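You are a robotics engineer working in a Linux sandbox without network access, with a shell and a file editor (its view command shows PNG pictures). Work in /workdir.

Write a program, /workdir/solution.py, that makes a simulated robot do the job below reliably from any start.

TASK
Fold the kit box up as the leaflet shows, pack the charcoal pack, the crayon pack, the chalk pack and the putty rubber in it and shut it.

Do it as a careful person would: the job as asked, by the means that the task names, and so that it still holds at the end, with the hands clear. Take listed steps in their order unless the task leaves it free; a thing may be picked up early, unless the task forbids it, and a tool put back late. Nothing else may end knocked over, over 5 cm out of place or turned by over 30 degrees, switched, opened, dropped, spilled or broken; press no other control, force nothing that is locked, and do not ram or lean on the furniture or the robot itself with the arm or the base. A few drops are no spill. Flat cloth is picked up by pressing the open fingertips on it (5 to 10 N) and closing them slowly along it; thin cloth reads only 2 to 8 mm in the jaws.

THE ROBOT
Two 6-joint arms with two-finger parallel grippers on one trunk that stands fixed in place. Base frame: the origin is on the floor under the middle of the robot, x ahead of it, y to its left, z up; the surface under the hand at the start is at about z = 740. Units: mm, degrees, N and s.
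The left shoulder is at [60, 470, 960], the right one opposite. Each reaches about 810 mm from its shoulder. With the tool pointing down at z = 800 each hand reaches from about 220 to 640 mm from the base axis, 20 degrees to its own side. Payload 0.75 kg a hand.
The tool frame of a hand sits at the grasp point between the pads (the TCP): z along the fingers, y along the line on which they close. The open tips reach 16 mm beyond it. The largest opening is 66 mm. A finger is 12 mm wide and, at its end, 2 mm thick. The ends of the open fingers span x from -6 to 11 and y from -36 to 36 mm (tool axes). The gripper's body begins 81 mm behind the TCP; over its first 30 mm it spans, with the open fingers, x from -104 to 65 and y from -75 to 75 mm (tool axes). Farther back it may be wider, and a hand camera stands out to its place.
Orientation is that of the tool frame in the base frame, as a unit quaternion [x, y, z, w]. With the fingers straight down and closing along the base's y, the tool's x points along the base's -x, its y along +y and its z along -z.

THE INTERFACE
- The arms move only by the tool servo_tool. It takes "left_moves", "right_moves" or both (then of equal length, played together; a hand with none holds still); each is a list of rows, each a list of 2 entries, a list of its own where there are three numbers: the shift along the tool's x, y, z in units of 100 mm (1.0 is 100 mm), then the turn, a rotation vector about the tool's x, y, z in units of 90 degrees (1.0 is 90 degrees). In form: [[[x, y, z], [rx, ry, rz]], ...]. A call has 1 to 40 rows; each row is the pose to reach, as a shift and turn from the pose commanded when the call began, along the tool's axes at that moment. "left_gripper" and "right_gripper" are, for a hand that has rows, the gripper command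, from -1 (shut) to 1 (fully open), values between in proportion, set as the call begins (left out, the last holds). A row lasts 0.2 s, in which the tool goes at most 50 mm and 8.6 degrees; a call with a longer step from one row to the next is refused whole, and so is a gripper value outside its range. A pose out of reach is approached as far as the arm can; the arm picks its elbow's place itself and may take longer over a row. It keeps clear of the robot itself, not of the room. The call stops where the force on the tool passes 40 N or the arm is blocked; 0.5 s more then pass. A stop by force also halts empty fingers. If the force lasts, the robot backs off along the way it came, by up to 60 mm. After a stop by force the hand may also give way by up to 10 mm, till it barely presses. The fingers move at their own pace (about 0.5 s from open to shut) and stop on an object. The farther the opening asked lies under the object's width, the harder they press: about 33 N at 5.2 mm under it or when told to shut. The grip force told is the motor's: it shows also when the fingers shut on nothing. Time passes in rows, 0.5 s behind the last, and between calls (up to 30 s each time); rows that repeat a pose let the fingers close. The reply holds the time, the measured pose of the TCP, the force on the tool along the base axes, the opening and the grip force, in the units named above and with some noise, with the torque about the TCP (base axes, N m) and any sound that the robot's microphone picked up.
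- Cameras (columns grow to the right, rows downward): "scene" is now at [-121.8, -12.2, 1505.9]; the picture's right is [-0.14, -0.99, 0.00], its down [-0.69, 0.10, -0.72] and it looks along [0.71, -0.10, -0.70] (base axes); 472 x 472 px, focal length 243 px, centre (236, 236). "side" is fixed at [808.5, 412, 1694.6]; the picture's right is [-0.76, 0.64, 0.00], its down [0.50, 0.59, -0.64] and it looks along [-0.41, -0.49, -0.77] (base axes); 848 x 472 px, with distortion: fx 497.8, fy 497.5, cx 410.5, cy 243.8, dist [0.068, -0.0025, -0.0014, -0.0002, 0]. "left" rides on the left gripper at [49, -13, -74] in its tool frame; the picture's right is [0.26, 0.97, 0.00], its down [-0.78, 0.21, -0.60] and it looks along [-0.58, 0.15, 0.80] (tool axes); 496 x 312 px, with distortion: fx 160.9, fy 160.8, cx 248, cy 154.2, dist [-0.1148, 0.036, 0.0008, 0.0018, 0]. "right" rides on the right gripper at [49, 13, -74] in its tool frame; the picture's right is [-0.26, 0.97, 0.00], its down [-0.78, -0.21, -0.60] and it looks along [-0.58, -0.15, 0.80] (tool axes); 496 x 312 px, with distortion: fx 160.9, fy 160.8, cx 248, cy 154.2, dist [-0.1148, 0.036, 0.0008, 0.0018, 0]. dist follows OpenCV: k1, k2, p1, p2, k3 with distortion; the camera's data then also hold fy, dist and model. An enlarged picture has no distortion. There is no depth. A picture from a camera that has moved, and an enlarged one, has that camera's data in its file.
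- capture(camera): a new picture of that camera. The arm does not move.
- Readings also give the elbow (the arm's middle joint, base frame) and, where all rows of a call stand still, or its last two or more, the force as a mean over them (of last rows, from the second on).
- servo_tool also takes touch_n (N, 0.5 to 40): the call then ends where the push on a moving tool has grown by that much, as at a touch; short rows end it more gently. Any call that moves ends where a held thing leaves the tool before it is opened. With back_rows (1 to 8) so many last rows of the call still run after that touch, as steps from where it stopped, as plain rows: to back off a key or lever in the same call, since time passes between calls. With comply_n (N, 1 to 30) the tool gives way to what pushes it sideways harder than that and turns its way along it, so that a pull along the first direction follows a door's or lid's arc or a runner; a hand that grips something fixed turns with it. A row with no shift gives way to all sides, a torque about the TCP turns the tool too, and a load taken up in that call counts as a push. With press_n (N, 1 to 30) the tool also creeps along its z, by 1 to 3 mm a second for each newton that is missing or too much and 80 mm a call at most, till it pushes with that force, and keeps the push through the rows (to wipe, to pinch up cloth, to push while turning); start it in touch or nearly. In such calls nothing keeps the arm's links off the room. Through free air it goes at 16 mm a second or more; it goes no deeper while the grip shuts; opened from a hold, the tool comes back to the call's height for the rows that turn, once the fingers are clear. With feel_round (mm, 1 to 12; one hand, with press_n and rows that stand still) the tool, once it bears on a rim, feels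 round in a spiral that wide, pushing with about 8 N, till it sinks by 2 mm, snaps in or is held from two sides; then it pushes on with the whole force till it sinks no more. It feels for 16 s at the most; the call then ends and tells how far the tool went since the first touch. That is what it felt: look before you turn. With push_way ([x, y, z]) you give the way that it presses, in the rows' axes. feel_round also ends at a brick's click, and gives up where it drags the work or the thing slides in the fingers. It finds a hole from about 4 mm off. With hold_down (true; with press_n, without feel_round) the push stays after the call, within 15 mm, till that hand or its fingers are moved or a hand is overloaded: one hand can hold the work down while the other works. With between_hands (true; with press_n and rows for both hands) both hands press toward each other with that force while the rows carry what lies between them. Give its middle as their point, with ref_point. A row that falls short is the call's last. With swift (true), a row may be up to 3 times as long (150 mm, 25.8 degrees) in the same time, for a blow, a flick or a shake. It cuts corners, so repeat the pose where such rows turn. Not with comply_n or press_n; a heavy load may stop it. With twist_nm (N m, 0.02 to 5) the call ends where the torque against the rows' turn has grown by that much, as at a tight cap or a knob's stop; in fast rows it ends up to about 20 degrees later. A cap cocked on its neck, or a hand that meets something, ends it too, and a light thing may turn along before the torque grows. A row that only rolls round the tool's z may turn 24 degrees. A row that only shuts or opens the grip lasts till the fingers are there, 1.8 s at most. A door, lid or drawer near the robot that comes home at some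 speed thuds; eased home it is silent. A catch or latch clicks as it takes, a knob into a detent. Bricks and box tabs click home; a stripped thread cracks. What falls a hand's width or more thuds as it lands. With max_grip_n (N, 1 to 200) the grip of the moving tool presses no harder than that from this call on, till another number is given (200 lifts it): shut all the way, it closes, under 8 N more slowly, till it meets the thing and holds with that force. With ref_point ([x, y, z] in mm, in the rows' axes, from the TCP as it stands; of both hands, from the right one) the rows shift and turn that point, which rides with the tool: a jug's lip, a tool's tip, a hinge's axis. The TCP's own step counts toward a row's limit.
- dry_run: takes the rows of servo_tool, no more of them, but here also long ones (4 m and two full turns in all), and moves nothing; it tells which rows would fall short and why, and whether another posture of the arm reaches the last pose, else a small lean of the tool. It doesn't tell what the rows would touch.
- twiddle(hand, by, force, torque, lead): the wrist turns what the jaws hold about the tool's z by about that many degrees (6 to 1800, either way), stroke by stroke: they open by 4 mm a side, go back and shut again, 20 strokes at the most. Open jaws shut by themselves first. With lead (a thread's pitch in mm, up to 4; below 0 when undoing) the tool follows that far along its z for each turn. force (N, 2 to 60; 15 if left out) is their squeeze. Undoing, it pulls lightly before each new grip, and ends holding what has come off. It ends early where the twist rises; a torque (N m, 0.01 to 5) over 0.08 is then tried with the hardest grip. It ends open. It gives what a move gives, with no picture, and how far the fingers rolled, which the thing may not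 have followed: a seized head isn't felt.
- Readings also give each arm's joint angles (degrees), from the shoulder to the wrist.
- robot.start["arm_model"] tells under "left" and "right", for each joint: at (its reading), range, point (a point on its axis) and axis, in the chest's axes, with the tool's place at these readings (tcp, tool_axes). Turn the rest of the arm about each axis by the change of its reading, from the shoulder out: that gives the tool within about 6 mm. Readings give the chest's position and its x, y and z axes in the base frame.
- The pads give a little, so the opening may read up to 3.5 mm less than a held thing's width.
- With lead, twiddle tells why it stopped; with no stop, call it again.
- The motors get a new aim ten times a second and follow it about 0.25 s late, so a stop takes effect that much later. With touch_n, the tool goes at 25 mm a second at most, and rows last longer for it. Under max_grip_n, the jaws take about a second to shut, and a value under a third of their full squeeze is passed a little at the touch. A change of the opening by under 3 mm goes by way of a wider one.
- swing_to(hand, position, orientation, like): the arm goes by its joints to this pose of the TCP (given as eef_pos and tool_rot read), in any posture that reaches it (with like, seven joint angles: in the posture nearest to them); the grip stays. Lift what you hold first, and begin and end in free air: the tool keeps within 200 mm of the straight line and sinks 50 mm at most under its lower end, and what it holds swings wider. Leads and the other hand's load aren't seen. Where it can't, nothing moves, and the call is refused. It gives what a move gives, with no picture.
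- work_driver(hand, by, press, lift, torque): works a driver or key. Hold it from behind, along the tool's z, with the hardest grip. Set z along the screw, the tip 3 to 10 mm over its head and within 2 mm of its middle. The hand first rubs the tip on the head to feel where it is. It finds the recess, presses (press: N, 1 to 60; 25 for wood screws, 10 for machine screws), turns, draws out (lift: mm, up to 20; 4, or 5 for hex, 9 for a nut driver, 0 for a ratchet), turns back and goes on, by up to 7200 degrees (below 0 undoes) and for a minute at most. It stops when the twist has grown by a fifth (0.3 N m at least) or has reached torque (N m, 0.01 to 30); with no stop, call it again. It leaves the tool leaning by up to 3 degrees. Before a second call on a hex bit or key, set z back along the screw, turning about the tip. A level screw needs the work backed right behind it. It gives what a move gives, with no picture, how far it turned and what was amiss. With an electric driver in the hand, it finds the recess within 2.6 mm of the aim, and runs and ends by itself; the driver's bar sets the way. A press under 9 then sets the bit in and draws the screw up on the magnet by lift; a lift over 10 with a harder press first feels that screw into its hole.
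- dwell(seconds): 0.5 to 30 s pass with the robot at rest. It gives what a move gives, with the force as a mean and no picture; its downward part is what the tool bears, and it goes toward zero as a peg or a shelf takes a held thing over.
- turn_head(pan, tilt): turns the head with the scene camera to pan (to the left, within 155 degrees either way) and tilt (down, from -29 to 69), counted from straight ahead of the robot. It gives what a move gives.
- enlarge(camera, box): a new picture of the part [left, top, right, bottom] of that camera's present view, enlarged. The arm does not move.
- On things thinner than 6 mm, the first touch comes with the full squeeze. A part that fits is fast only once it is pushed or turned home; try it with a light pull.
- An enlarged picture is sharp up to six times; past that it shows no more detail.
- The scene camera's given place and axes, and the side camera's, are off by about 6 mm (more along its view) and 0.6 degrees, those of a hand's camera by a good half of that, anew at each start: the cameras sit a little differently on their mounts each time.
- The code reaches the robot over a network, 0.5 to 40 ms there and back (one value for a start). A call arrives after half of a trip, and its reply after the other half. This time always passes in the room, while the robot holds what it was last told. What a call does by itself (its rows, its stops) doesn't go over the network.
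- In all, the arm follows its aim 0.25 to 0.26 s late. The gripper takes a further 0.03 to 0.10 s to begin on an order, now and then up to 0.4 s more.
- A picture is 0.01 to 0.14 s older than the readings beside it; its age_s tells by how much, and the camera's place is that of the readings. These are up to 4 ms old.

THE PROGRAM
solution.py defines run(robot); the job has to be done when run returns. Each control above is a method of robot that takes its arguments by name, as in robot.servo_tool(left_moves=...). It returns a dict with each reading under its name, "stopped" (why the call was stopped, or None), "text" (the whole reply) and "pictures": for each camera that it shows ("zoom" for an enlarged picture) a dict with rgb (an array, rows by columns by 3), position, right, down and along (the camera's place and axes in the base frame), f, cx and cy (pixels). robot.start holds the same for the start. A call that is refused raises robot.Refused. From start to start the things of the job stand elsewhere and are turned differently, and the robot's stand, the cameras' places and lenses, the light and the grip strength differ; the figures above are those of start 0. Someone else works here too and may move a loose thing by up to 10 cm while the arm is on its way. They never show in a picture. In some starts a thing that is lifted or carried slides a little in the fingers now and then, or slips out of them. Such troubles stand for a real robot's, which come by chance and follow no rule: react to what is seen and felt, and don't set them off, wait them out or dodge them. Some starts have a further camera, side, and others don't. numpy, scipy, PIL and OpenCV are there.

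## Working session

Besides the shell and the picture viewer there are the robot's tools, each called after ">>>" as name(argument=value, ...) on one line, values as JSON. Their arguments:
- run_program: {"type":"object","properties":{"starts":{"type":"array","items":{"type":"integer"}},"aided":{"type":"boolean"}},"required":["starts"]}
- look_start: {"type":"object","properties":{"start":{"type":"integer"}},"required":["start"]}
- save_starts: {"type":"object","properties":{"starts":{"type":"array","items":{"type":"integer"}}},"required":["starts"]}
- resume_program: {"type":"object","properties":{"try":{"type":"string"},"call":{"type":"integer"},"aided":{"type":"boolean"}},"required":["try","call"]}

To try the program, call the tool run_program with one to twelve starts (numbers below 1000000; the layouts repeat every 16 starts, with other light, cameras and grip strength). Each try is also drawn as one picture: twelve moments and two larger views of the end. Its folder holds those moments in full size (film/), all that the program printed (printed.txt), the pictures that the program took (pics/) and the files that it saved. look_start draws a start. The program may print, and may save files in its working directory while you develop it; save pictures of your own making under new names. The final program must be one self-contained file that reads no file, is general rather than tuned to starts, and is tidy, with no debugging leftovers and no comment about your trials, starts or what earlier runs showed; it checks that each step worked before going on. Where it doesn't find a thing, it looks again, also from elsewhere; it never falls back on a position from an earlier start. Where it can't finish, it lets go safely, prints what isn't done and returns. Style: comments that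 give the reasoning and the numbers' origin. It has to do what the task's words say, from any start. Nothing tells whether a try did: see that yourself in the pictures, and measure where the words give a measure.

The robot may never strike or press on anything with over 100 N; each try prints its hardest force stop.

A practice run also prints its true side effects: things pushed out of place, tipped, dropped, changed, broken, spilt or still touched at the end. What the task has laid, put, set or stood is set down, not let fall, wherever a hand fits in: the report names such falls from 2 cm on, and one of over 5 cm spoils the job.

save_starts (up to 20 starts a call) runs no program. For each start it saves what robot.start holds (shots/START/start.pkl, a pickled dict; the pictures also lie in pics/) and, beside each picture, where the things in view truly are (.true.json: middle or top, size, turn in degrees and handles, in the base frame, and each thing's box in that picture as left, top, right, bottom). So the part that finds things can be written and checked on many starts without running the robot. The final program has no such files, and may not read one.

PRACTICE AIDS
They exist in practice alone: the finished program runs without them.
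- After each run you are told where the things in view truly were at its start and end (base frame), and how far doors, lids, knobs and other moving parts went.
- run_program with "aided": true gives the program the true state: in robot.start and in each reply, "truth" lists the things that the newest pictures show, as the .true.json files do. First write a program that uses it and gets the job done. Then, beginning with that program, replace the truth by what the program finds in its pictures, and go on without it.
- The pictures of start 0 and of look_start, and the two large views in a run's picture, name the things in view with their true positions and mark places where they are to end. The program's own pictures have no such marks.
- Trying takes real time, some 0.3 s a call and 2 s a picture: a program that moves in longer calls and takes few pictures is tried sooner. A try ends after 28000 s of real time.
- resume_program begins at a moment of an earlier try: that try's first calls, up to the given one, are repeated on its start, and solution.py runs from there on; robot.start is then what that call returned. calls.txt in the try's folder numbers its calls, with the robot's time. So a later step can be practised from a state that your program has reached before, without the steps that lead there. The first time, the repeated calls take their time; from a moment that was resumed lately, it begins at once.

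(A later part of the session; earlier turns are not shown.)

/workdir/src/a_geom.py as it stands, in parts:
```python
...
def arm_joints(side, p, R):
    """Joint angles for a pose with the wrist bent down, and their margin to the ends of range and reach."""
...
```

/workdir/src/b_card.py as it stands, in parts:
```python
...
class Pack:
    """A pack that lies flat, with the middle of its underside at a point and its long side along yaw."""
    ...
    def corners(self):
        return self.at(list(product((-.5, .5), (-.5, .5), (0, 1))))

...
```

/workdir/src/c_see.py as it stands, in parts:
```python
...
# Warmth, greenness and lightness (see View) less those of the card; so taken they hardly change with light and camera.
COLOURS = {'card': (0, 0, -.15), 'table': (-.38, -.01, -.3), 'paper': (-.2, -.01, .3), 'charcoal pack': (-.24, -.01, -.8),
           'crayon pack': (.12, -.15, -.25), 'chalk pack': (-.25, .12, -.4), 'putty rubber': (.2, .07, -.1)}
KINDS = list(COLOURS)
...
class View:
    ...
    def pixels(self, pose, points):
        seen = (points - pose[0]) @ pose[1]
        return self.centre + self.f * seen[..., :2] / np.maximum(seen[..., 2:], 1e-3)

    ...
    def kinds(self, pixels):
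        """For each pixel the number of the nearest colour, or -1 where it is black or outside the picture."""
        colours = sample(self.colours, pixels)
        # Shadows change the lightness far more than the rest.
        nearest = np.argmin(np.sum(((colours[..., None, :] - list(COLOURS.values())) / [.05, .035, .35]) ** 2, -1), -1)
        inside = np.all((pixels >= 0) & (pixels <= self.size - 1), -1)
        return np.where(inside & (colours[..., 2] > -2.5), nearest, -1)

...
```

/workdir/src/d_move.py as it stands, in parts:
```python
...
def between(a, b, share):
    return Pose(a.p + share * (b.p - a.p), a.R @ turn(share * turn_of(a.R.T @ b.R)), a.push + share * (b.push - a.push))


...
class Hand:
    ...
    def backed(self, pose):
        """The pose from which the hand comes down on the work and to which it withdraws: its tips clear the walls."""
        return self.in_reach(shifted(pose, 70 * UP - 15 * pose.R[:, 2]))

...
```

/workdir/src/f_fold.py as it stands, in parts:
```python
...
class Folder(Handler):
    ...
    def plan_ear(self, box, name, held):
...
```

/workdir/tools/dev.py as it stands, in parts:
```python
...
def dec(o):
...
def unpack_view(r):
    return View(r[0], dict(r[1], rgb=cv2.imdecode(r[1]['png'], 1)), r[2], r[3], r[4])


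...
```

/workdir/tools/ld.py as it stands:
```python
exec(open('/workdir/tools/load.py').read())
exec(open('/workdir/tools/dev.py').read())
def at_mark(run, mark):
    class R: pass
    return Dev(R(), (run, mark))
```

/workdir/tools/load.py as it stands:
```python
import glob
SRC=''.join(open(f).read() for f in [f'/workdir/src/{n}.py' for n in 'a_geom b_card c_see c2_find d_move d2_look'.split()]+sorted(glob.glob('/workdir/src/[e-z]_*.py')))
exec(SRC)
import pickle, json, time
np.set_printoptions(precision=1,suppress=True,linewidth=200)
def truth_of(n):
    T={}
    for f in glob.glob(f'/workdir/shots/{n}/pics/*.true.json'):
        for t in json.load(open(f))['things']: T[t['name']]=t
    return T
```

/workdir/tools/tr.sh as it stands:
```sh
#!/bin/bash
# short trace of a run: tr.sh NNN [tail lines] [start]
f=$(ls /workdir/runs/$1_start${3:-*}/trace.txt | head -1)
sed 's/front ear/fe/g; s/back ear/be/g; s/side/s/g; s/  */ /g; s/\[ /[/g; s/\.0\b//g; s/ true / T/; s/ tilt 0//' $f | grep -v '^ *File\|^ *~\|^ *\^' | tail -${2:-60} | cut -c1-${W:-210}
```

```bash
cd /workdir && W=200 tools/tr.sh 079 2000 452 | awk '/count the packs/{p=1} p' | head -80
```

```text
== 983 t=1960 real=2256 count the packs
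[991] look [410. 31.] -179 err [-1.5 1.4] -0.1 | be+ 88/84 | wing- 101/98
 char u-63..73 v-72..-32 err 2 -0 True cray u-36..63 v-19..35 err 1 -1 True chal u-71..15 v49..93 err -3 6 True putt u25..65 v46..92 err -4 0 True
== 991 t=1973 real=2267 lift the lid
[995] confirm 0.3 347/367 147/160
[1000] r pinched: e [-1. -1. -1.] F [7. 3. 5.] w 2.1 g 19 lid=-0
[1002] r lifted: e [-1. 2. 0.] F [7. 10. -1.] w 2.1 g 18 lid=9 wing+=97 tilt 1
[1014] look [411. 32.] -179 err [-1. 0.9] -0 | s- 93/90 | be+ 88/85 | back 10/11 | lid -2/-4
== 1014 t=2019 real=2307 shut the lid
[1018] confirm 0.8 319/360 129/139
[1024] r swung: e [-1. -0. 1.] F [7. 7. 4.] w 0 g 24 back=90 lid=58 flap=72
[1028] l taken: e [-0. -1. -0.] F [-2. 2. 4.] w 63.7 g 0 back=90 lid=64 flap=79
[1032] r stop: e [1. 2. -1.] F [8. 8. 3.] w 45.1 g 0 back=90 lid=64 flap=79
ABORTING SHUT
[1035] l bent: e [-2. -2. 0.] F [3. -5. 3.] w 40.1 g 1 back=87 lid=67 flap=100
[1037] l tucked: e [-1. -2. -0.] F [-2. 1. 4.] w 42.7 g 1 back=88 lid=81 flap=99
[1040] l opened: e [1. 0. -1.] F [-9. 10. -1.] w 64.3 g 0 back=87 lid=81 flap=92
[1042] l home: e [0. -1. -1.] F [-3. 3. -2.] w 64.4 g 0 back=87 lid=81 flap=92
[1054] look [411. 32.] -179 err [-1.1 0.5] 0.2 | s- 93/? | be+ 88/89 | be- 89/89 | back 87/86 | lid 80/80 | flap 74/89
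== 1054 t=2093 real=2378 shut the lid
[1058] confirm 0.1 215/319 86/205
[1064] r swung: e [-2. -0. 5.] F [3. 4. 18.] w 0 g 26 back=89 lid=61 flap=80
[1068] l taken: e [-0. -1. 0.] F [-7. 7. -2.] w 64.1 g 0 back=87 lid=84 flap=68
[1071] l bent: e [2. -0. -1.] F [7. -7. 0.] w 42.1 g 0 back=87 lid=84 flap=67
[1073] l tucked: e [-1. -0. 3.] F [0. -2. 9.] w 42 g 0 back=88 lid=91 flap=11
[1076] l opened: e [-0. 0. -0.] F [-7. 8. -2.] w 64.4 g 0 back=88 lid=90 flap=29
[1078] l home: e [0. 1. 5.] F [2. -0. 17.] w 64 g 0 back=88 lid=90 flap=23
[1090] look [410. 27.] -179 err [-1.8 1.4] 0 | be+ 85/89 | back 84/83 | lid 60/61 | wing- 101/98 | flap 74/35
== 1090 t=2151 real=2435 shut the lid
[1094] confirm 0.1 139/250 118/189
[1100] r swung: e [-0. 4. -3.] F [8. 11. 10.] w 0 g 26 back=90 lid=64 flap=35
[1104] l taken: e [-2. 1. 2.] F [-8. 6. -2.] w 64 g 0 back=90 lid=79 flap=38
[1107] l bent: e [-1. -1. -1.] F [8. -8. 1.] w 42.1 g 0 back=90 lid=79 flap=40
[1109] l tucked: e [-1. 0. 4.] F [-0. 1. 9.] w 41.7 g 0 back=90 lid=88 flap=17
[1112] l opened: e [0. 0. -1.] F [-8. 9. -2.] w 64.1 g 0 back=90 lid=82 flap=36
[1114] l home: e [-1. 1. 5.] F [2. -2. 17.] w 63.6 g 0 back=90 lid=88 flap=28
[1126] look [411. 30.] -178 err [-1.8 1.1] 0.7 | s- 93/90 | be+ 84/89 | wing- 101/98 | flap 74/37
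== 1126 t=2220 real=2498 shut the lid
[1130] confirm 0.1 153/242 134/242
[1136] r swung: e [0. 3. -3.] F [10. 12. 11.] w 0 g 26 back=90 lid=68 flap=38
[1140] l taken: e [-1. -1. 0.] F [-8. 7. -2.] w 64 g 0 back=90 lid=79 flap=39
[1143] l bent: e [-1. -1. -2.] F [7. -6. 1.] w 42.2 g 0 back=90 lid=80 flap=43
[1145] l tucked: e [-1. 1. 4.] F [-1. 1. 8.] w 41.9 g 0 back=90 lid=88 flap=19
[1148] l opened: e [-0. -0. -1.] F [-9. 9. -3.] w 64.3 g 0 back=90 lid=82 flap=36
[1150] l home: e [-0. 0. 5.] F [4. -4. 15.] w 64 g 0 back=90 lid=87 flap=29
[1162] look [412. 34.] -178 err [-1.4 0.9] 0.6 | s- 93/90 | be+ 84/89 | wing- 101/97 | flap 74/38
== 1162 t=2285 real=2558 shut the lid
[1166] confirm 0.1 148/236 118/188
[1172] r swung: e [-1. 4. -3.] F [3. 8. 10.] w 0.2 g 25 back=90 lid=61 flap=38
[1176] l taken: e [0. 1. 2.] F [-8. 7. -2.] w 63.4 g 0 back=90 lid=79 flap=38
[1179] l bent: e [0. -3. -1.] F [9. -8. 0.] w 42.6 g 0 back=90 lid=80 flap=40
[1181] l tucked: e [-0. 0. 4.] F [-1. 1. 9.] w 42.4 g 0 back=90 lid=88 flap=18
[1184] l opened: e [-2. 0. -0.] F [-8. 10. -3.] w 63.6 g 0 back=90 lid=81 flap=36
[1186] l home: e [-1. 1. 5.] F [-0. 0. 17.] w 63.4 g 0 back=90 lid=88 flap=30
Not done: shut the lid, and what comes after that.
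== 1191 t=2336 real=2605 end
```

```bash
cd /workdir && export OMP_NUM_THREADS=1 OPENBLAS_NUM_THREADS=1; ls runs/079_start459 | head -20; ls runs/079_start459/pics | awk -F_ '$1>=760 && $1<=792' | grep png; W=220 tools/tr.sh 079 2000 460 | awk '/move the chalk/{p=1} /crack/{p=0} p' | head -30; grep -l "not in the\|held thing left.*set_down" runs/07[5-9]*/trace.txt
```

```text
calls.txt
film
film.png
look0033.pkl
look0040.pkl
look0097.pkl
look0119.pkl
look0142.pkl
look0171.pkl
look0193.pkl
look0216.pkl
look0235.pkl
look0254.pkl
look0277.pkl
look0296.pkl
look0319.pkl
look0338.pkl
look0361.pkl
look0379.pkl
look0402.pkl
764_zoom.png
770_scene.png
771_zoom.png
773_left.png
775_right.png
778_zoom.png
779_left.png
788_scene.png
789_zoom.png
791_left.png
== 53 t=105 real=104 move the chalk pack
[55] measure chal [291. -329.] err [1.2 0.8] 0 z 750
[58] r gripped chalk pack: e [3. 0. -1.] F [-1. 0. 4.] w 0.1 g 18
move the chalk pack: the pack is not in the right hand
[58] withdraw
[74] look [318. 138.] -172 err [1.5 -0.4] -0.2
== 74 t=137 real=153 move the chalk pack
[76] measure chal [234. -372.] err [0.9 1.2] 0 z 750
[79] r gripped chalk pack: e [-2. -1. -1.] F [4. -0. 6.] w 43.2 g 18
move the chalk pack: the pack is not in the right hand
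[80] withdraw
STOP 82 stopped in row 1 (right hand): the held thing left the tool; the commanded pose is now the measured one ['withdraw:2547', 'withdraw:2353', 'drop_off:2367', 'move:881', 'move_together:897']
[101] look [318. 138.] -172 err [2.5 -0.1] -0.1
== 101 t=177 real=203 move the chalk pack
[103] measure chal [229. -374.] err [1.3 0.7] -0 z 750
[106] r gripped chalk pack: e [1. -0. -1.] F [2. 0. 6.] w 43.4 g 18
[110] r laid: e [2. 1. -1.] F [7. -1. 3.] w 43.4 g 18
[114] measure chal [444. -461.] err [2. 0.] 0 z 750
runs/077_start419/trace.txt
runs/077_start422/trace.txt
runs/078_start433/trace.txt
runs/078_start448/trace.txt
runs/079_start459/trace.txt
runs/079_start460/trace.txt
```

```bash
cd /workdir && export OMP_NUM_THREADS=1 OPENBLAS_NUM_THREADS=1; for f in 077_start419 077_start422 078_start433 078_start448; do echo $f; grep -B3 -A3 "not in the\|held thing left.*set_down" runs/$f/trace.txt | cut -c1-170; done; ls runs/079_start459/pics | tail -75 | grep png | head -30 | tr '\n' ' '
```

```text
077_start419
[55] measure putt [ 277. -277.] err [-7.3  1. ] 1 z 749.0 tilt 0
[57] measure putt [ 281. -278.] err [-3.4  0.5] 0 z 749.0 tilt 0
[60] r gripped putty rubber: e [-1. -0. -2.] F [-1.  0.  7.] w 45.4 g 18
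STOP 62 stopped in row 4 (right hand): the held thing left the tool; the commanded pose is now the measured one ['set_down:1927', 'bring:1261', 'travel:978', 'move:877', 
move the putty rubber: stopped in row 4 (right hand): the held thing left the tool; the commanded pose is now the measured one
[62] withdraw
[78] look [460.  31.] 12 err [-2.7  2.2] 0.4
077_start422
== 767 t=1510 real=1760 pack the putty rubber
[769] measure putt [ 449. -444.] err [ 1. -2.] 0 z 749.0 tilt 0
[772] r gripped putty rubber: e [ 2.  1. -1.] F [0. 1. 2.] w 0.0 g 7
pack the putty rubber: the pack is not in the right hand
[772] withdraw
[785] look [413.  33.] 180 err [-2.1  0.5] -0.2 | back ear+ 91/86
== 785 t=1534 real=1786 pack the putty rubber
078_start433
== 53 t=95 real=113 move the chalk pack
[55] measure chal [ 409. -417.] err [ 0.5 -6.9] -0 z 750.0 tilt 0
[58] r gripped chalk pack: e [ 2.  3. -3.] F [-0.  0.  2.] w 0.0 g 5
move the chalk pack: the pack is not in the right hand
[58] withdraw
[72] look [431.  55.] 165 err [ 1.7 -4.8] -0.2
== 72 t=122 real=149 move the putty rubber
078_start448
== 794 t=1571 real=1857 pack the crayon pack
[796] measure cray [556. 425.] err [1.7 6.8] 0 z 748.0 tilt 0
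[799] l gripped crayon pack: e [ 2.  1. -1.] F [ 3. -0.  1.] w 0.0 g 0
pack the crayon pack: the pack is not in the left hand
[799] withdraw
[812] look [411.  29.] -180 err [6.4 0.1] 0.6 | back ear+ 90/86
== 812 t=1600 real=1887 pack the crayon pack
807_left.png 809_left.png 815_zoom.png 828_scene.png 829_zoom.png 831_left.png 833_right.png 836_left.png 848_left.png 851_right.png 863_right.png 865_right.png 877_right.png 881_scene.png 882_zoom.png 884_left.png 886_right.png 889_zoom.png 890_left.png 895_zoom.png 898_zoom.png 905_scene.png 906_zoom.png 908_left.png 910_right.png 913_zoom.png 914_left.png 920_zoom.png 924_zoom.png 928_zoom.png 
```

```bash
cd /workdir && for s in 449 450 451 453 454 455 456 457 458 460; do echo "-- $s"; W=130 tools/tr.sh 079 2000 $s | awk '/ABORTING SHUT/{p=1} p' | awk '/look/{q=1} q' | grep -v "confirm\|^==\|opened\|The box" | sed 's/: e \[[^]]*\]//; s/ w [0-9.]* g [0-9]*//; s/look.*err [^|]*//; s/^\[[0-9]*\] //; s/back=/b/; s/lid=/l/; s/flap=/f/' | tr '\n' ';' | cut -c1-520; echo; done
```

```text
-- 449
| be+ 89/87 | back 50/49 | lid 48/48;r swung F [1. 3. 8.] b90 l66 f78;l taken F [-9. 8. -2.] b90 l73 f78;l bent F [7. -10. 1.] b90 l73 f105;l tucked F [-2. -1. 4.] b88 l84 f109;l home F [-1. 2. 4.] b88 l93 f87;| be+ 89/90 | be- 87/90 | back 89/88 | lid 89/93 | flap 79/86;

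-- 450
| s- 93/89 | be+ 94/87 | back 49/48 | lid 41/41;r swung F [4. 4. 7.] b90 l61 f80;l taken F [-9. 7. -2.] b90 l72 f81;l bent F [7. -9. 1.] b90 l71 f108;l tucked F [-2. 1. 4.] b89 l82 f108;l home F [-1. 0. 4.] b89 l92 f88;| s- 93/90 | be+ 94/? | be- 84/90 | back 89/88 | lid 89/92 | flap 81/87;

-- 451
| s+ 93/89 | be+ 85/87 | be- 87/87 | back 49/49 | lid 42/42;l swung F [-6. 10. 8.] b90 l61 f80;r taken F [9. 6. -1.] b90 l70 f81;r bent F [-7. -6. 2.] b90 l69 f110;r tucked F [3. 2. 3.] b90 l79 f110;r home F [1. 2. 4.] b90 l90 f90;| s+ 93/89 | be+ 84/89 | be- 85/90 | back 89/87 | lid 89/90 | flap 81/89;

-- 453
| be+ 88/87 | back 50/50 | lid 48/48;r swung F [6. 6. 7.] b90 l66 f81;l taken F [-7. 7. -2.] b90 l71 f81;l bent F [8. -9. 1.] b90 l71 f107;l tucked F [-2. 0. 4.] b89 l81 f106;l home F [0. -1. 4.] b90 l92 f88;| be+ 84/90 | back 88/88 | lid 91/92 | flap 81/88;

-- 454
| back 51/51 | lid 45/46;r swung F [1. 5. 9.] b90 l61 f80;l taken F [-7. 5. -0.] b90 l72 f80;l bent F [8. -8. 1.] b90 l70 f111;l tucked F [-2. -1. 4.] b90 l80 f110;l home F [-1. 1. 4.] b90 l91 f89;| be+ 84/90 | back 88/88 | lid 91/91 | flap 81/89;

-- 455
| back 50/50 | lid 48/48;r swung F [7. 11. 12.] b90 l70 f81;l taken F [-7. 6. -1.] b90 l75 f81;l bent F [9. -11. 1.] b90 l74 f117;l tucked F [-3. -1. 4.] b90 l85 f114;l home F [-0. 1. 3.] b90 l91 f89;| be+ 89/90 | back 89/? | lid 90/92 | flap 81/88;

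-- 456
| s- 93/? | be+ 92/87 | back 49/49 | lid 41/41;r swung F [8. 7. 6.] b90 l60 f79;l taken F [-8. 8. -2.] b90 l70 f81;l bent F [6. -8. 1.] b90 l70 f108;l tucked F [-2. 0. 5.] b90 l80 f107;l home F [0. 1. 3.] b90 l91 f90;| be+ 92/89 | back 88/88 | lid 89/90 | flap 80/89;

-- 457
| be+ 92/? | back 49/? | lid 40/40;r swung F [2. 4. 7.] b89 l60 f79;l taken F [-7. 7. -2.] b90 l70 f80;l bent F [8. -9. 1.] b90 l71 f103;l tucked F [-1. -0. 3.] b89 l81 f104;l home F [-0. 2. 3.] b89 l92 f88;| be+ 91/90 | be- 86/90 | back 88/88 | lid 91/92 | flap 80/88;

-- 458
| be+ 1/87 | back 50/? | lid 48/48;r swung F [6. 6. 9.] b90 l68 f80;l taken F [-9. 8. -3.] b90 l72 f80;l bent F [7. -9. 0.] b90 l70 f106;l tucked F [-1. 0. 4.] b90 l81 f108;l home F [-0. 1. 4.] b90 l91 f89;| be+ 1/89 | be- 88/90 | back 88/88 | lid 91/91 | flap 80/88;

-- 460
| be+ 92/88 | back 49/49 | lid 47/47;r swung F [1. 3. 7.] b90 l62 f79;l taken F [-7. 7. -1.] b90 l71 f79;l bent F [9. -10. -0.] b90 l71 f103;l tucked F [-2. 0. 4.] b89 l82 f106;l home F [-1. 1. 4.] b89 l92 f88;| s- 93/? | be- 86/90 | back 88/88 | lid 91/92 | flap 80/87;
```

```bash
cd /workdir && W=170 tools/tr.sh 079 2000 457 | awk '/ABORTING ROLL/{p=1} /crack wing|crack flap/{p=0} p' | grep -v "confirm" | head -60; grep -B3 -A2 "out of reach" runs/079_start449/trace.txt | cut -c1-200 | head -24
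```

```text
roll the front: ABORTING ROLL
[453] withdraw
[472] look [400. 44.] 187 err [1.6 3.7] 0.3 | s- 94/90 | be+ 90/86 | front 44/45 | top 50/50 | inner 27/28
== 472 t=948 real=1109 square the ss
[479] r squared: e [4. -1. 0.] F [12. 14. 3.] w 0 g 19 s+=92 s-=92
[480] l squared: e [-5. -2. 0.] F [-16. 12. -4.] w 0.1 g 20 s+=92 s-=92
[491] look [399. 45.] 187 err [1.2 3.5] 0.5 | fe+ 87/88 | be+ 90/86
== 491 t=985 real=1149 roll the front
[500] l upright: e [-0. -3. -4.] F [7. -7. 7.] w 34.3 g 2 front=79.6 top=64.1 inner=33.5 fe+=89 fe-=89 s+=92 s-=92
[502] l top by 0: e [2. -2. -7.] F [5. -3. 6.] w 26.9 g 3 front=87.4 top=87.8 inner=49.8 fe+=90 fe-=90 s+=91 s-=91
[504] l slid: e [1. -2. -2.] F [7. -6. 5.] w 46.4 g 1 front=84 top=73.3 inner=55.7
[506] l rolled: e [1. -1. -0.] F [8. -5. 6.] w 40.9 g 2 front=88.9 top=97.3 inner=62.3
[508] l low: e [1. -1. -2.] F [8. -6. 8.] w 40.9 g 1 front=88.9 top=96.6 inner=63.2
STOP 509 stopped in row 2 (right hand): the force on the tool passed its limit at 40 N (the readings are from after the stop); the commanded pose is now the measured one 
roll the front: stopped in row 2 (right hand): the force on the tool passed its limit at 40 N (the readings are from after the stop); the commanded pose is now the measur
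[509] withdraw
[528] look [400. 42.] 187 err [0.9 3.4] -0 | fe+ 84/90 | fe- 86/90 | be+ 91/86 | front 89/90 | top 74/70 | inner 100/109
== 528 t=1036 real=1229 press the front
press the front: the box has been moved
[531] withdraw
[546] look [400. 43.] 187 err [0.9 3.7] -0 | fe+ 85/90 | fe- 86/90 | be+ 90/86 | inner 92/109
== 546 t=1062 real=1257 press the front
[553] l pressed: e [1. 0. -1.] F [-6. 6. 29.] w 29.4 g 0 front=89.8 top=70.2 inner=108.1
[563] look [400. 44.] 187 err [1.5 3.5] 0 | fe+ 85/90 | fe- 86/90 | be+ 91/86 | top 88/70 | inner 90/108
== 563 t=1092 real=1287 seat the front
[571] l low: e [-0. -2. -2.] F [0. 3. 11.] w 40.3 g 2 front=89.8 top=69.7 inner=108.4
[573] l pinched: e [1. 1. -3.] F [-6. 17. -8.] w 9.4 g 25 front=90.5 top=69.6 inner=110.5
[576] l one finger: e [1. -3. -1.] F [-0. 11. 16.] w 26.7 g 6 front=89.7 top=77.1 inner=103.3
[578] l stroked: e [4. -6. -1.] F [5. 7. 23.] w 24.5 g 0 front=89.7 top=78.9 inner=101.4
[580] l stroked: e [5. -6. -1.] F [5. 6. 22.] w 24.6 g 0 front=89.7 top=79.5 inner=100.9
[582] l stroked: e [4. -7. -1.] F [6. 6. 21.] w 24.8 g 1 front=89.7 top=79.8 inner=100.6
STOP 584 stopped in row 6 (right hand): the force on the tool passed its limit at 40 N (the readings are from after the stop); the commanded pose is now the measured one 
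seat the front: stopped in row 6 (right hand): the force on the tool passed its limit at 40 N (the readings are from after the stop); the commanded pose is now the measur
[584] withdraw
[604] look [402. 38.] 189 err [1.8 3.4] 0.4 | fe+ 84/90 | fe- 86/90 | be+ 91/86 | top 69/79 | inner 120/100
== 604 t=1174 real=1399 press the front
TEXT 610 ['heard: click, click']
[612] l pressed: e [1. 0. -3.] F [-2. 5. 21.] w 29.4 g 0 front=89.5 top=88.7 inner=90.6
[621] look [401. 40.] 189 err [1.9 3.7] 0.4 | fe+ 84/90 | fe- 86/90 | be+ 91/86 | top 92/89 | inner 93/90
[358] look [465.  58.] 179 err [ 2.9 -3.5] 0.1 | front ear+ 1/1
== 358 t=735 real=867 fold front ear+, hook back ear+
[362] confirm 0.4 326/340 107/138
fold front ear+: a pose is out of reach
[362] withdraw
[375] look [465.  58.] 179 err [ 3.2 -3.7] 0.1
== 375 t=760 real=892 fold front ear+, hook back ear+
[379] confirm 0.2 314/332 113/147
fold front ear+: a pose is out of reach
[379] withdraw
[392] look [465.  58.] 179 err [ 3.  -3.8] 0.1
== 392 t=784 real=916 fold front ear+, hook back ear+
[396] confirm 0.3 273/299 119/131
fold front ear+: a pose is out of reach
[396] withdraw
[410] look [465.  58.] 179 err [ 3.2 -3.6] 0.1
```

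```bash
cd /workdir && export OMP_NUM_THREADS=1 OPENBLAS_NUM_THREADS=1; cat > /tmp/t2.py <<'EOF'
exec(open('/workdir/tools/ld.py').read())
for run, mark in (('079_start449', 358), ('079_start449', 375)):
    j = at_mark(run, mark); j.failures = j.tries['fold front ear+']
    st, ho = j.plan_ear(j.known.box, 'front ear+', 146)
    for p in (st, ho):
        h = p.hand; f = p.stations[0][0]; b = h.backed(f)
        print(h.name, 'backed', *arm_joints(h.side, b.p, b.R))
        for k in (.25, .5, .75, 1):
            q = between(b, f, k); print('  ', *arm_joints(h.side, q.p, q.R))
EOF
python /tmp/t2.py; for s in 451 452; do grep -B2 "out of reach" runs/079_start$s/trace.txt | cut -c1-150; done; grep -n "back ear+ -\?[0-9]/" runs/079_start458/trace.txt | tail -3 | cut -c1-200
```

```text
left backed [  31.9    5.7  135.9   61.3   20.3 -168. ] 0.0
   [ 32.1   9.7 136.3  72.9  18.5 177.1] -9.083938012690538
   [ 32.3  14.  136.3  86.   17.6 160.7] 7.2797539615639835
   [ 32.6  18.3 136.1  99.2  17.6 144.3] 7.628605385258844
   [ 32.8  22.8 135.5 110.9  18.5 129.4] 8.546015435684016
right backed [49.5 46.8 60.5 -0.  52.7  0. ] 15.091120140031194
   [49.5 48.8 61.  -0.  50.2  0. ] 15.456272213306534
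   [49.5 50.9 61.1 -0.  48.   0. ] 15.552756091981337
   [49.5 53.2 60.9 -0.  45.9  0. ] 14.78445162897431
   [49.5 55.7 60.3  0.  44.   0. ] 12.300360449174775
left backed [  31.8    5.8  135.9   61.4   20.3 -168. ] 5.684341886080802e-14
   [ 32.1   9.8 136.2  73.1  18.5 177. ] -9.038082392796241
   [ 32.3  14.1 136.3  86.1  17.6 160.7] 7.3499685526066685
   [ 32.5  18.4 136.   99.2  17.7 144.3] 7.656013372541459
   [ 32.8  22.9 135.4 110.9  18.6 129.4] 8.575110907241516
right backed [49.5 46.8 60.5 -0.  52.7  0. ] 15.090149073055349
   [49.5 48.8 61.  -0.  50.2  0. ] 15.455296925032258
   [49.5 50.9 61.1  0.  48.   0. ] 15.551778002720463
   [49.5 53.2 60.9 -0.  45.9  0. ] 14.78379227267979
   [49.5 55.7 60.3 -0.  44.  -0. ] 12.299705293340452
== 368 t=784 real=857 fold front ear-, hook back ear-
[372] confirm 0.3 283/314 110/117
fold front ear-: a pose is out of reach
== 295 t=639 real=773 fold front ear+, hook back ear+
[299] confirm 0.4 277/319 99/113
fold front ear+: a pose is out of reach
187:[801] look [420.  31.] 181 err [ 1.5 -0.9] 0.0 | back ear+ 1/87 | back 12/12 | lid -3/-3
198:[841] look [419.  33.] 181 err [ 0.8 -0.9] 0.2 | back ear+ 1/87 | back 50/? | lid 48/48
207:[877] look [418.  32.] 181 err [ 0.3 -1.2] 0.1 | back ear+ 1/89 | back ear- 88/90 | back 88/88 | lid 91/91 | flap 80/88
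```

```bash
cd /workdir && export OMP_NUM_THREADS=1 OPENBLAS_NUM_THREADS=1; cat > /tmp/t3.py <<'EOF'
exec(open('/workdir/tools/ld.py').read())
ims=[]
for n in (894, 910):
    d = pickle.load(open(f'/workdir/runs/079_start452/pack{n:04d}.pkl','rb')); v = unpack_view(d['views'][0]); p = dec(d['pack'])
    pose = v.pose(d['state']); im = v.rgb.copy()
    px = np.dstack(np.meshgrid(np.arange(v.size[0]), np.arange(v.size[1]))).astype(float); k = v.kinds(px)
    pal = np.array([(200,150,80),(60,90,200),(255,255,255),(30,30,30),(220,50,50),(50,200,50),(250,220,0),(255,0,255)],np.uint8)
    km = pal[k]
    for a in (im, km): cv2.polylines(a, [cv2.convexHull(np.int32(v.pixels(pose, p.corners())))], True, (0,255,255))
    ims.append(np.hstack([im, km])); print(v.tint)
cv2.imwrite('/workdir/pics/m.png', np.vstack(ims)[..., ::-1])
EOF
python /tmp/t3.py
```

```text
[0.2 0.  5.4]
[0.2 0.  5.4]
```

View /workdir/pics/m.png

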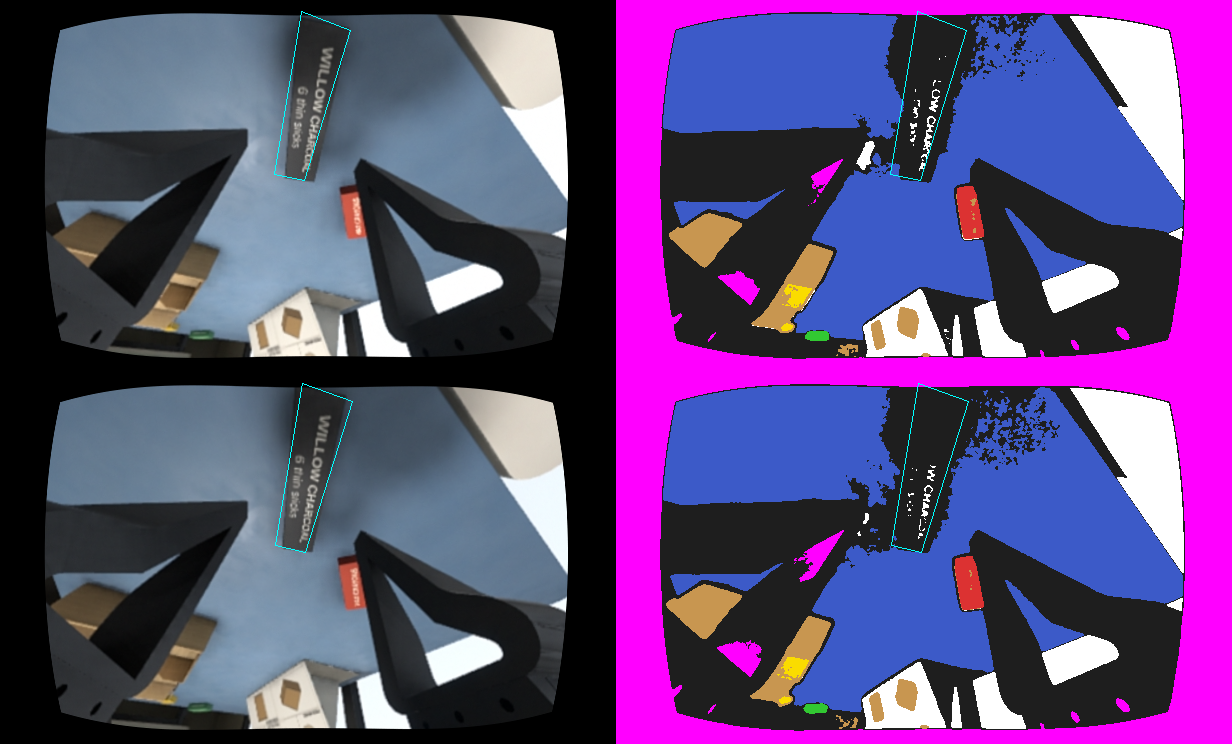

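```bash
cd /workdir && export OMP_NUM_THREADS=1 OPENBLAS_NUM_THREADS=1; cat > /tmp/t4.py <<'EOF'
exec(open('/workdir/tools/ld.py').read())
rows=[]; n=0
for f in sorted(glob.glob('/workdir/runs/07[789]_*/pack*.pkl')):
    d = pickle.load(open(f,'rb')); p = dec(d['pack'])
    if 'charcoal' not in p.name or p.origin[2]>742: continue
    t = d['truth'].get(p.name)
    if not t or t['n']<d['n']-2: continue
    v = unpack_view(d['views'][0]); pose = v.pose(d['state'])
    tp = Pack(p.name, (*t['centre'][:2], 740), t['yaw'])
    m = cv2.fillConvexPoly(np.zeros(v.size[::-1], np.uint8), cv2.convexHull(np.int32(v.pixels(pose, tp.corners()))), 1)
    ins = cv2.erode(m, np.ones((13,13)))>0; ring = (cv2.dilate(m, np.ones((45,45))) > cv2.dilate(m, np.ones((17,17))))
    px = np.dstack(np.meshgrid(np.arange(v.size[0]), np.arange(v.size[1]))).astype(float); k = v.kinds(px)
    ring &= (k>=0) & (v.colours[...,2]>-1.3); 
    c = v.colours; bad = ring & (k==KINDS.index('charcoal pack'))
    a = c[ins&(k>=0)]; b = c[bad]
    print(f[14:27], 'in w %.2f L %.2f %.2f %.2f'%(np.median(a[:,0]), *np.percentile(a[:,2],[20,50,75])), 'ring L %.2f w %.2f'%(np.median(c[ring][:,2]), np.median(c[ring][:,0])), 'bad %.2f'%(bad.sum()/m.sum()), ('w %.2f L %.2f %.2f %.2f'%(np.median(b[:,0]), *np.percentile(b[:,2],[20,50,75])) if len(b)>200 else ''))
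EOF
python /tmp/t4.py | awk 'NR%2==0 || $0~/452/' | head -50
```

```text
077_start419/ in w -0.21 L -1.22 -1.10 -0.73 ring L -0.44 w -0.38 bad 0.00 
077_start422/ in w -0.22 L -0.92 -0.67 -0.35 ring L -0.24 w -0.37 bad 0.00 
077_start424/ in w -0.21 L -1.15 -1.09 -0.67 ring L -0.56 w -0.37 bad 0.00 
077_start425/ in w -0.21 L -1.43 -0.98 -0.74 ring L -0.66 w -0.37 bad 0.02 
077_start425/ in w -0.21 L -1.03 -0.93 -0.73 ring L -0.46 w -0.39 bad 0.00 
077_start426/ in w -0.21 L -0.92 -0.73 -0.49 ring L -0.41 w -0.40 bad 0.00 
077_start427/ in w -0.21 L -0.77 -0.66 -0.42 ring L -0.30 w -0.38 bad 0.00 
077_start429/ in w -0.20 L -1.29 -1.06 -0.71 ring L -0.70 w -0.37 bad 0.01 
077_start429/ in w -0.21 L -1.02 -0.97 -0.63 ring L -0.49 w -0.39 bad 0.00 
077_start432/ in w -0.21 L -1.27 -1.14 -0.79 ring L -0.49 w -0.37 bad 0.00 
077_start432/ in w -0.22 L -0.86 -0.81 -0.55 ring L -0.30 w -0.39 bad 0.00 
078_start434/ in w -0.21 L -1.27 -0.95 -0.62 ring L -0.50 w -0.39 bad 0.00 
078_start436/ in w -0.19 L -0.81 -0.72 -0.52 ring L -0.37 w -0.37 bad 0.01 
078_start438/ in w -0.20 L -1.19 -0.86 -0.54 ring L -0.42 w -0.36 bad 0.00 
078_start440/ in w -0.20 L -0.77 -0.64 -0.29 ring L -0.29 w -0.37 bad 0.01 
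078_start440/ in w -0.20 L -0.97 -0.89 -0.54 ring L -0.39 w -0.39 bad 0.00 
078_start446/ in w -0.21 L -1.21 -1.03 -0.71 ring L -0.37 w -0.36 bad 0.01 
078_start446/ in w -0.22 L -0.74 -0.69 -0.46 ring L -0.21 w -0.38 bad 0.02 
078_start448/ in w -0.21 L -0.92 -0.83 -0.62 ring L -0.36 w -0.38 bad 0.02 
079_start449/ in w -0.20 L -1.11 -0.96 -0.68 ring L -0.40 w -0.37 bad 0.00 
079_start451/ in w -0.20 L -0.76 -0.65 -0.42 ring L -0.24 w -0.37 bad 0.03 
079_start452/ in w -0.17 L -1.40 -0.93 -0.61 ring L -0.64 w -0.33 bad 0.33 w -0.31 L -0.95 -0.83 -0.61
079_start452/ in w -0.17 L -1.53 -0.99 -0.69 ring L -0.69 w -0.33 bad 0.44 w -0.31 L -0.94 -0.83 -0.46
079_start452/ in w -0.17 L -0.77 -0.63 -0.50 ring L -0.35 w -0.33 bad 0.04 w -0.30 L -0.93 -0.72 -0.65
079_start453/ in w -0.21 L -1.24 -0.86 -0.52 ring L -0.52 w -0.38 bad 0.01 
079_start455/ in w -0.23 L -1.56 -1.42 -1.30 ring L -0.83 w -0.38 bad 0.12 w -0.30 L -1.26 -1.15 -1.02
079_start456/ in w -0.20 L -1.02 -0.88 -0.62 ring L -0.42 w -0.37 bad 0.00 
079_start457/ in w -0.20 L -1.51 -1.06 -0.75 ring L -0.71 w -0.37 bad 0.01 
079_start457/ in w -0.21 L -1.15 -1.09 -0.87 ring L -0.61 w -0.38 bad 0.00 
079_start458/ in w -0.18 L -0.69 -0.54 -0.32 ring L -0.22 w -0.35 bad 0.01 
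079_start459/ in w -0.20 L -0.73 -0.60 -0.44 ring L -0.31 w -0.39 bad 0.00 
079_start459/ in w -0.21 L -0.94 -0.79 -0.60 ring L -0.35 w -0.39 bad 0.01 
```

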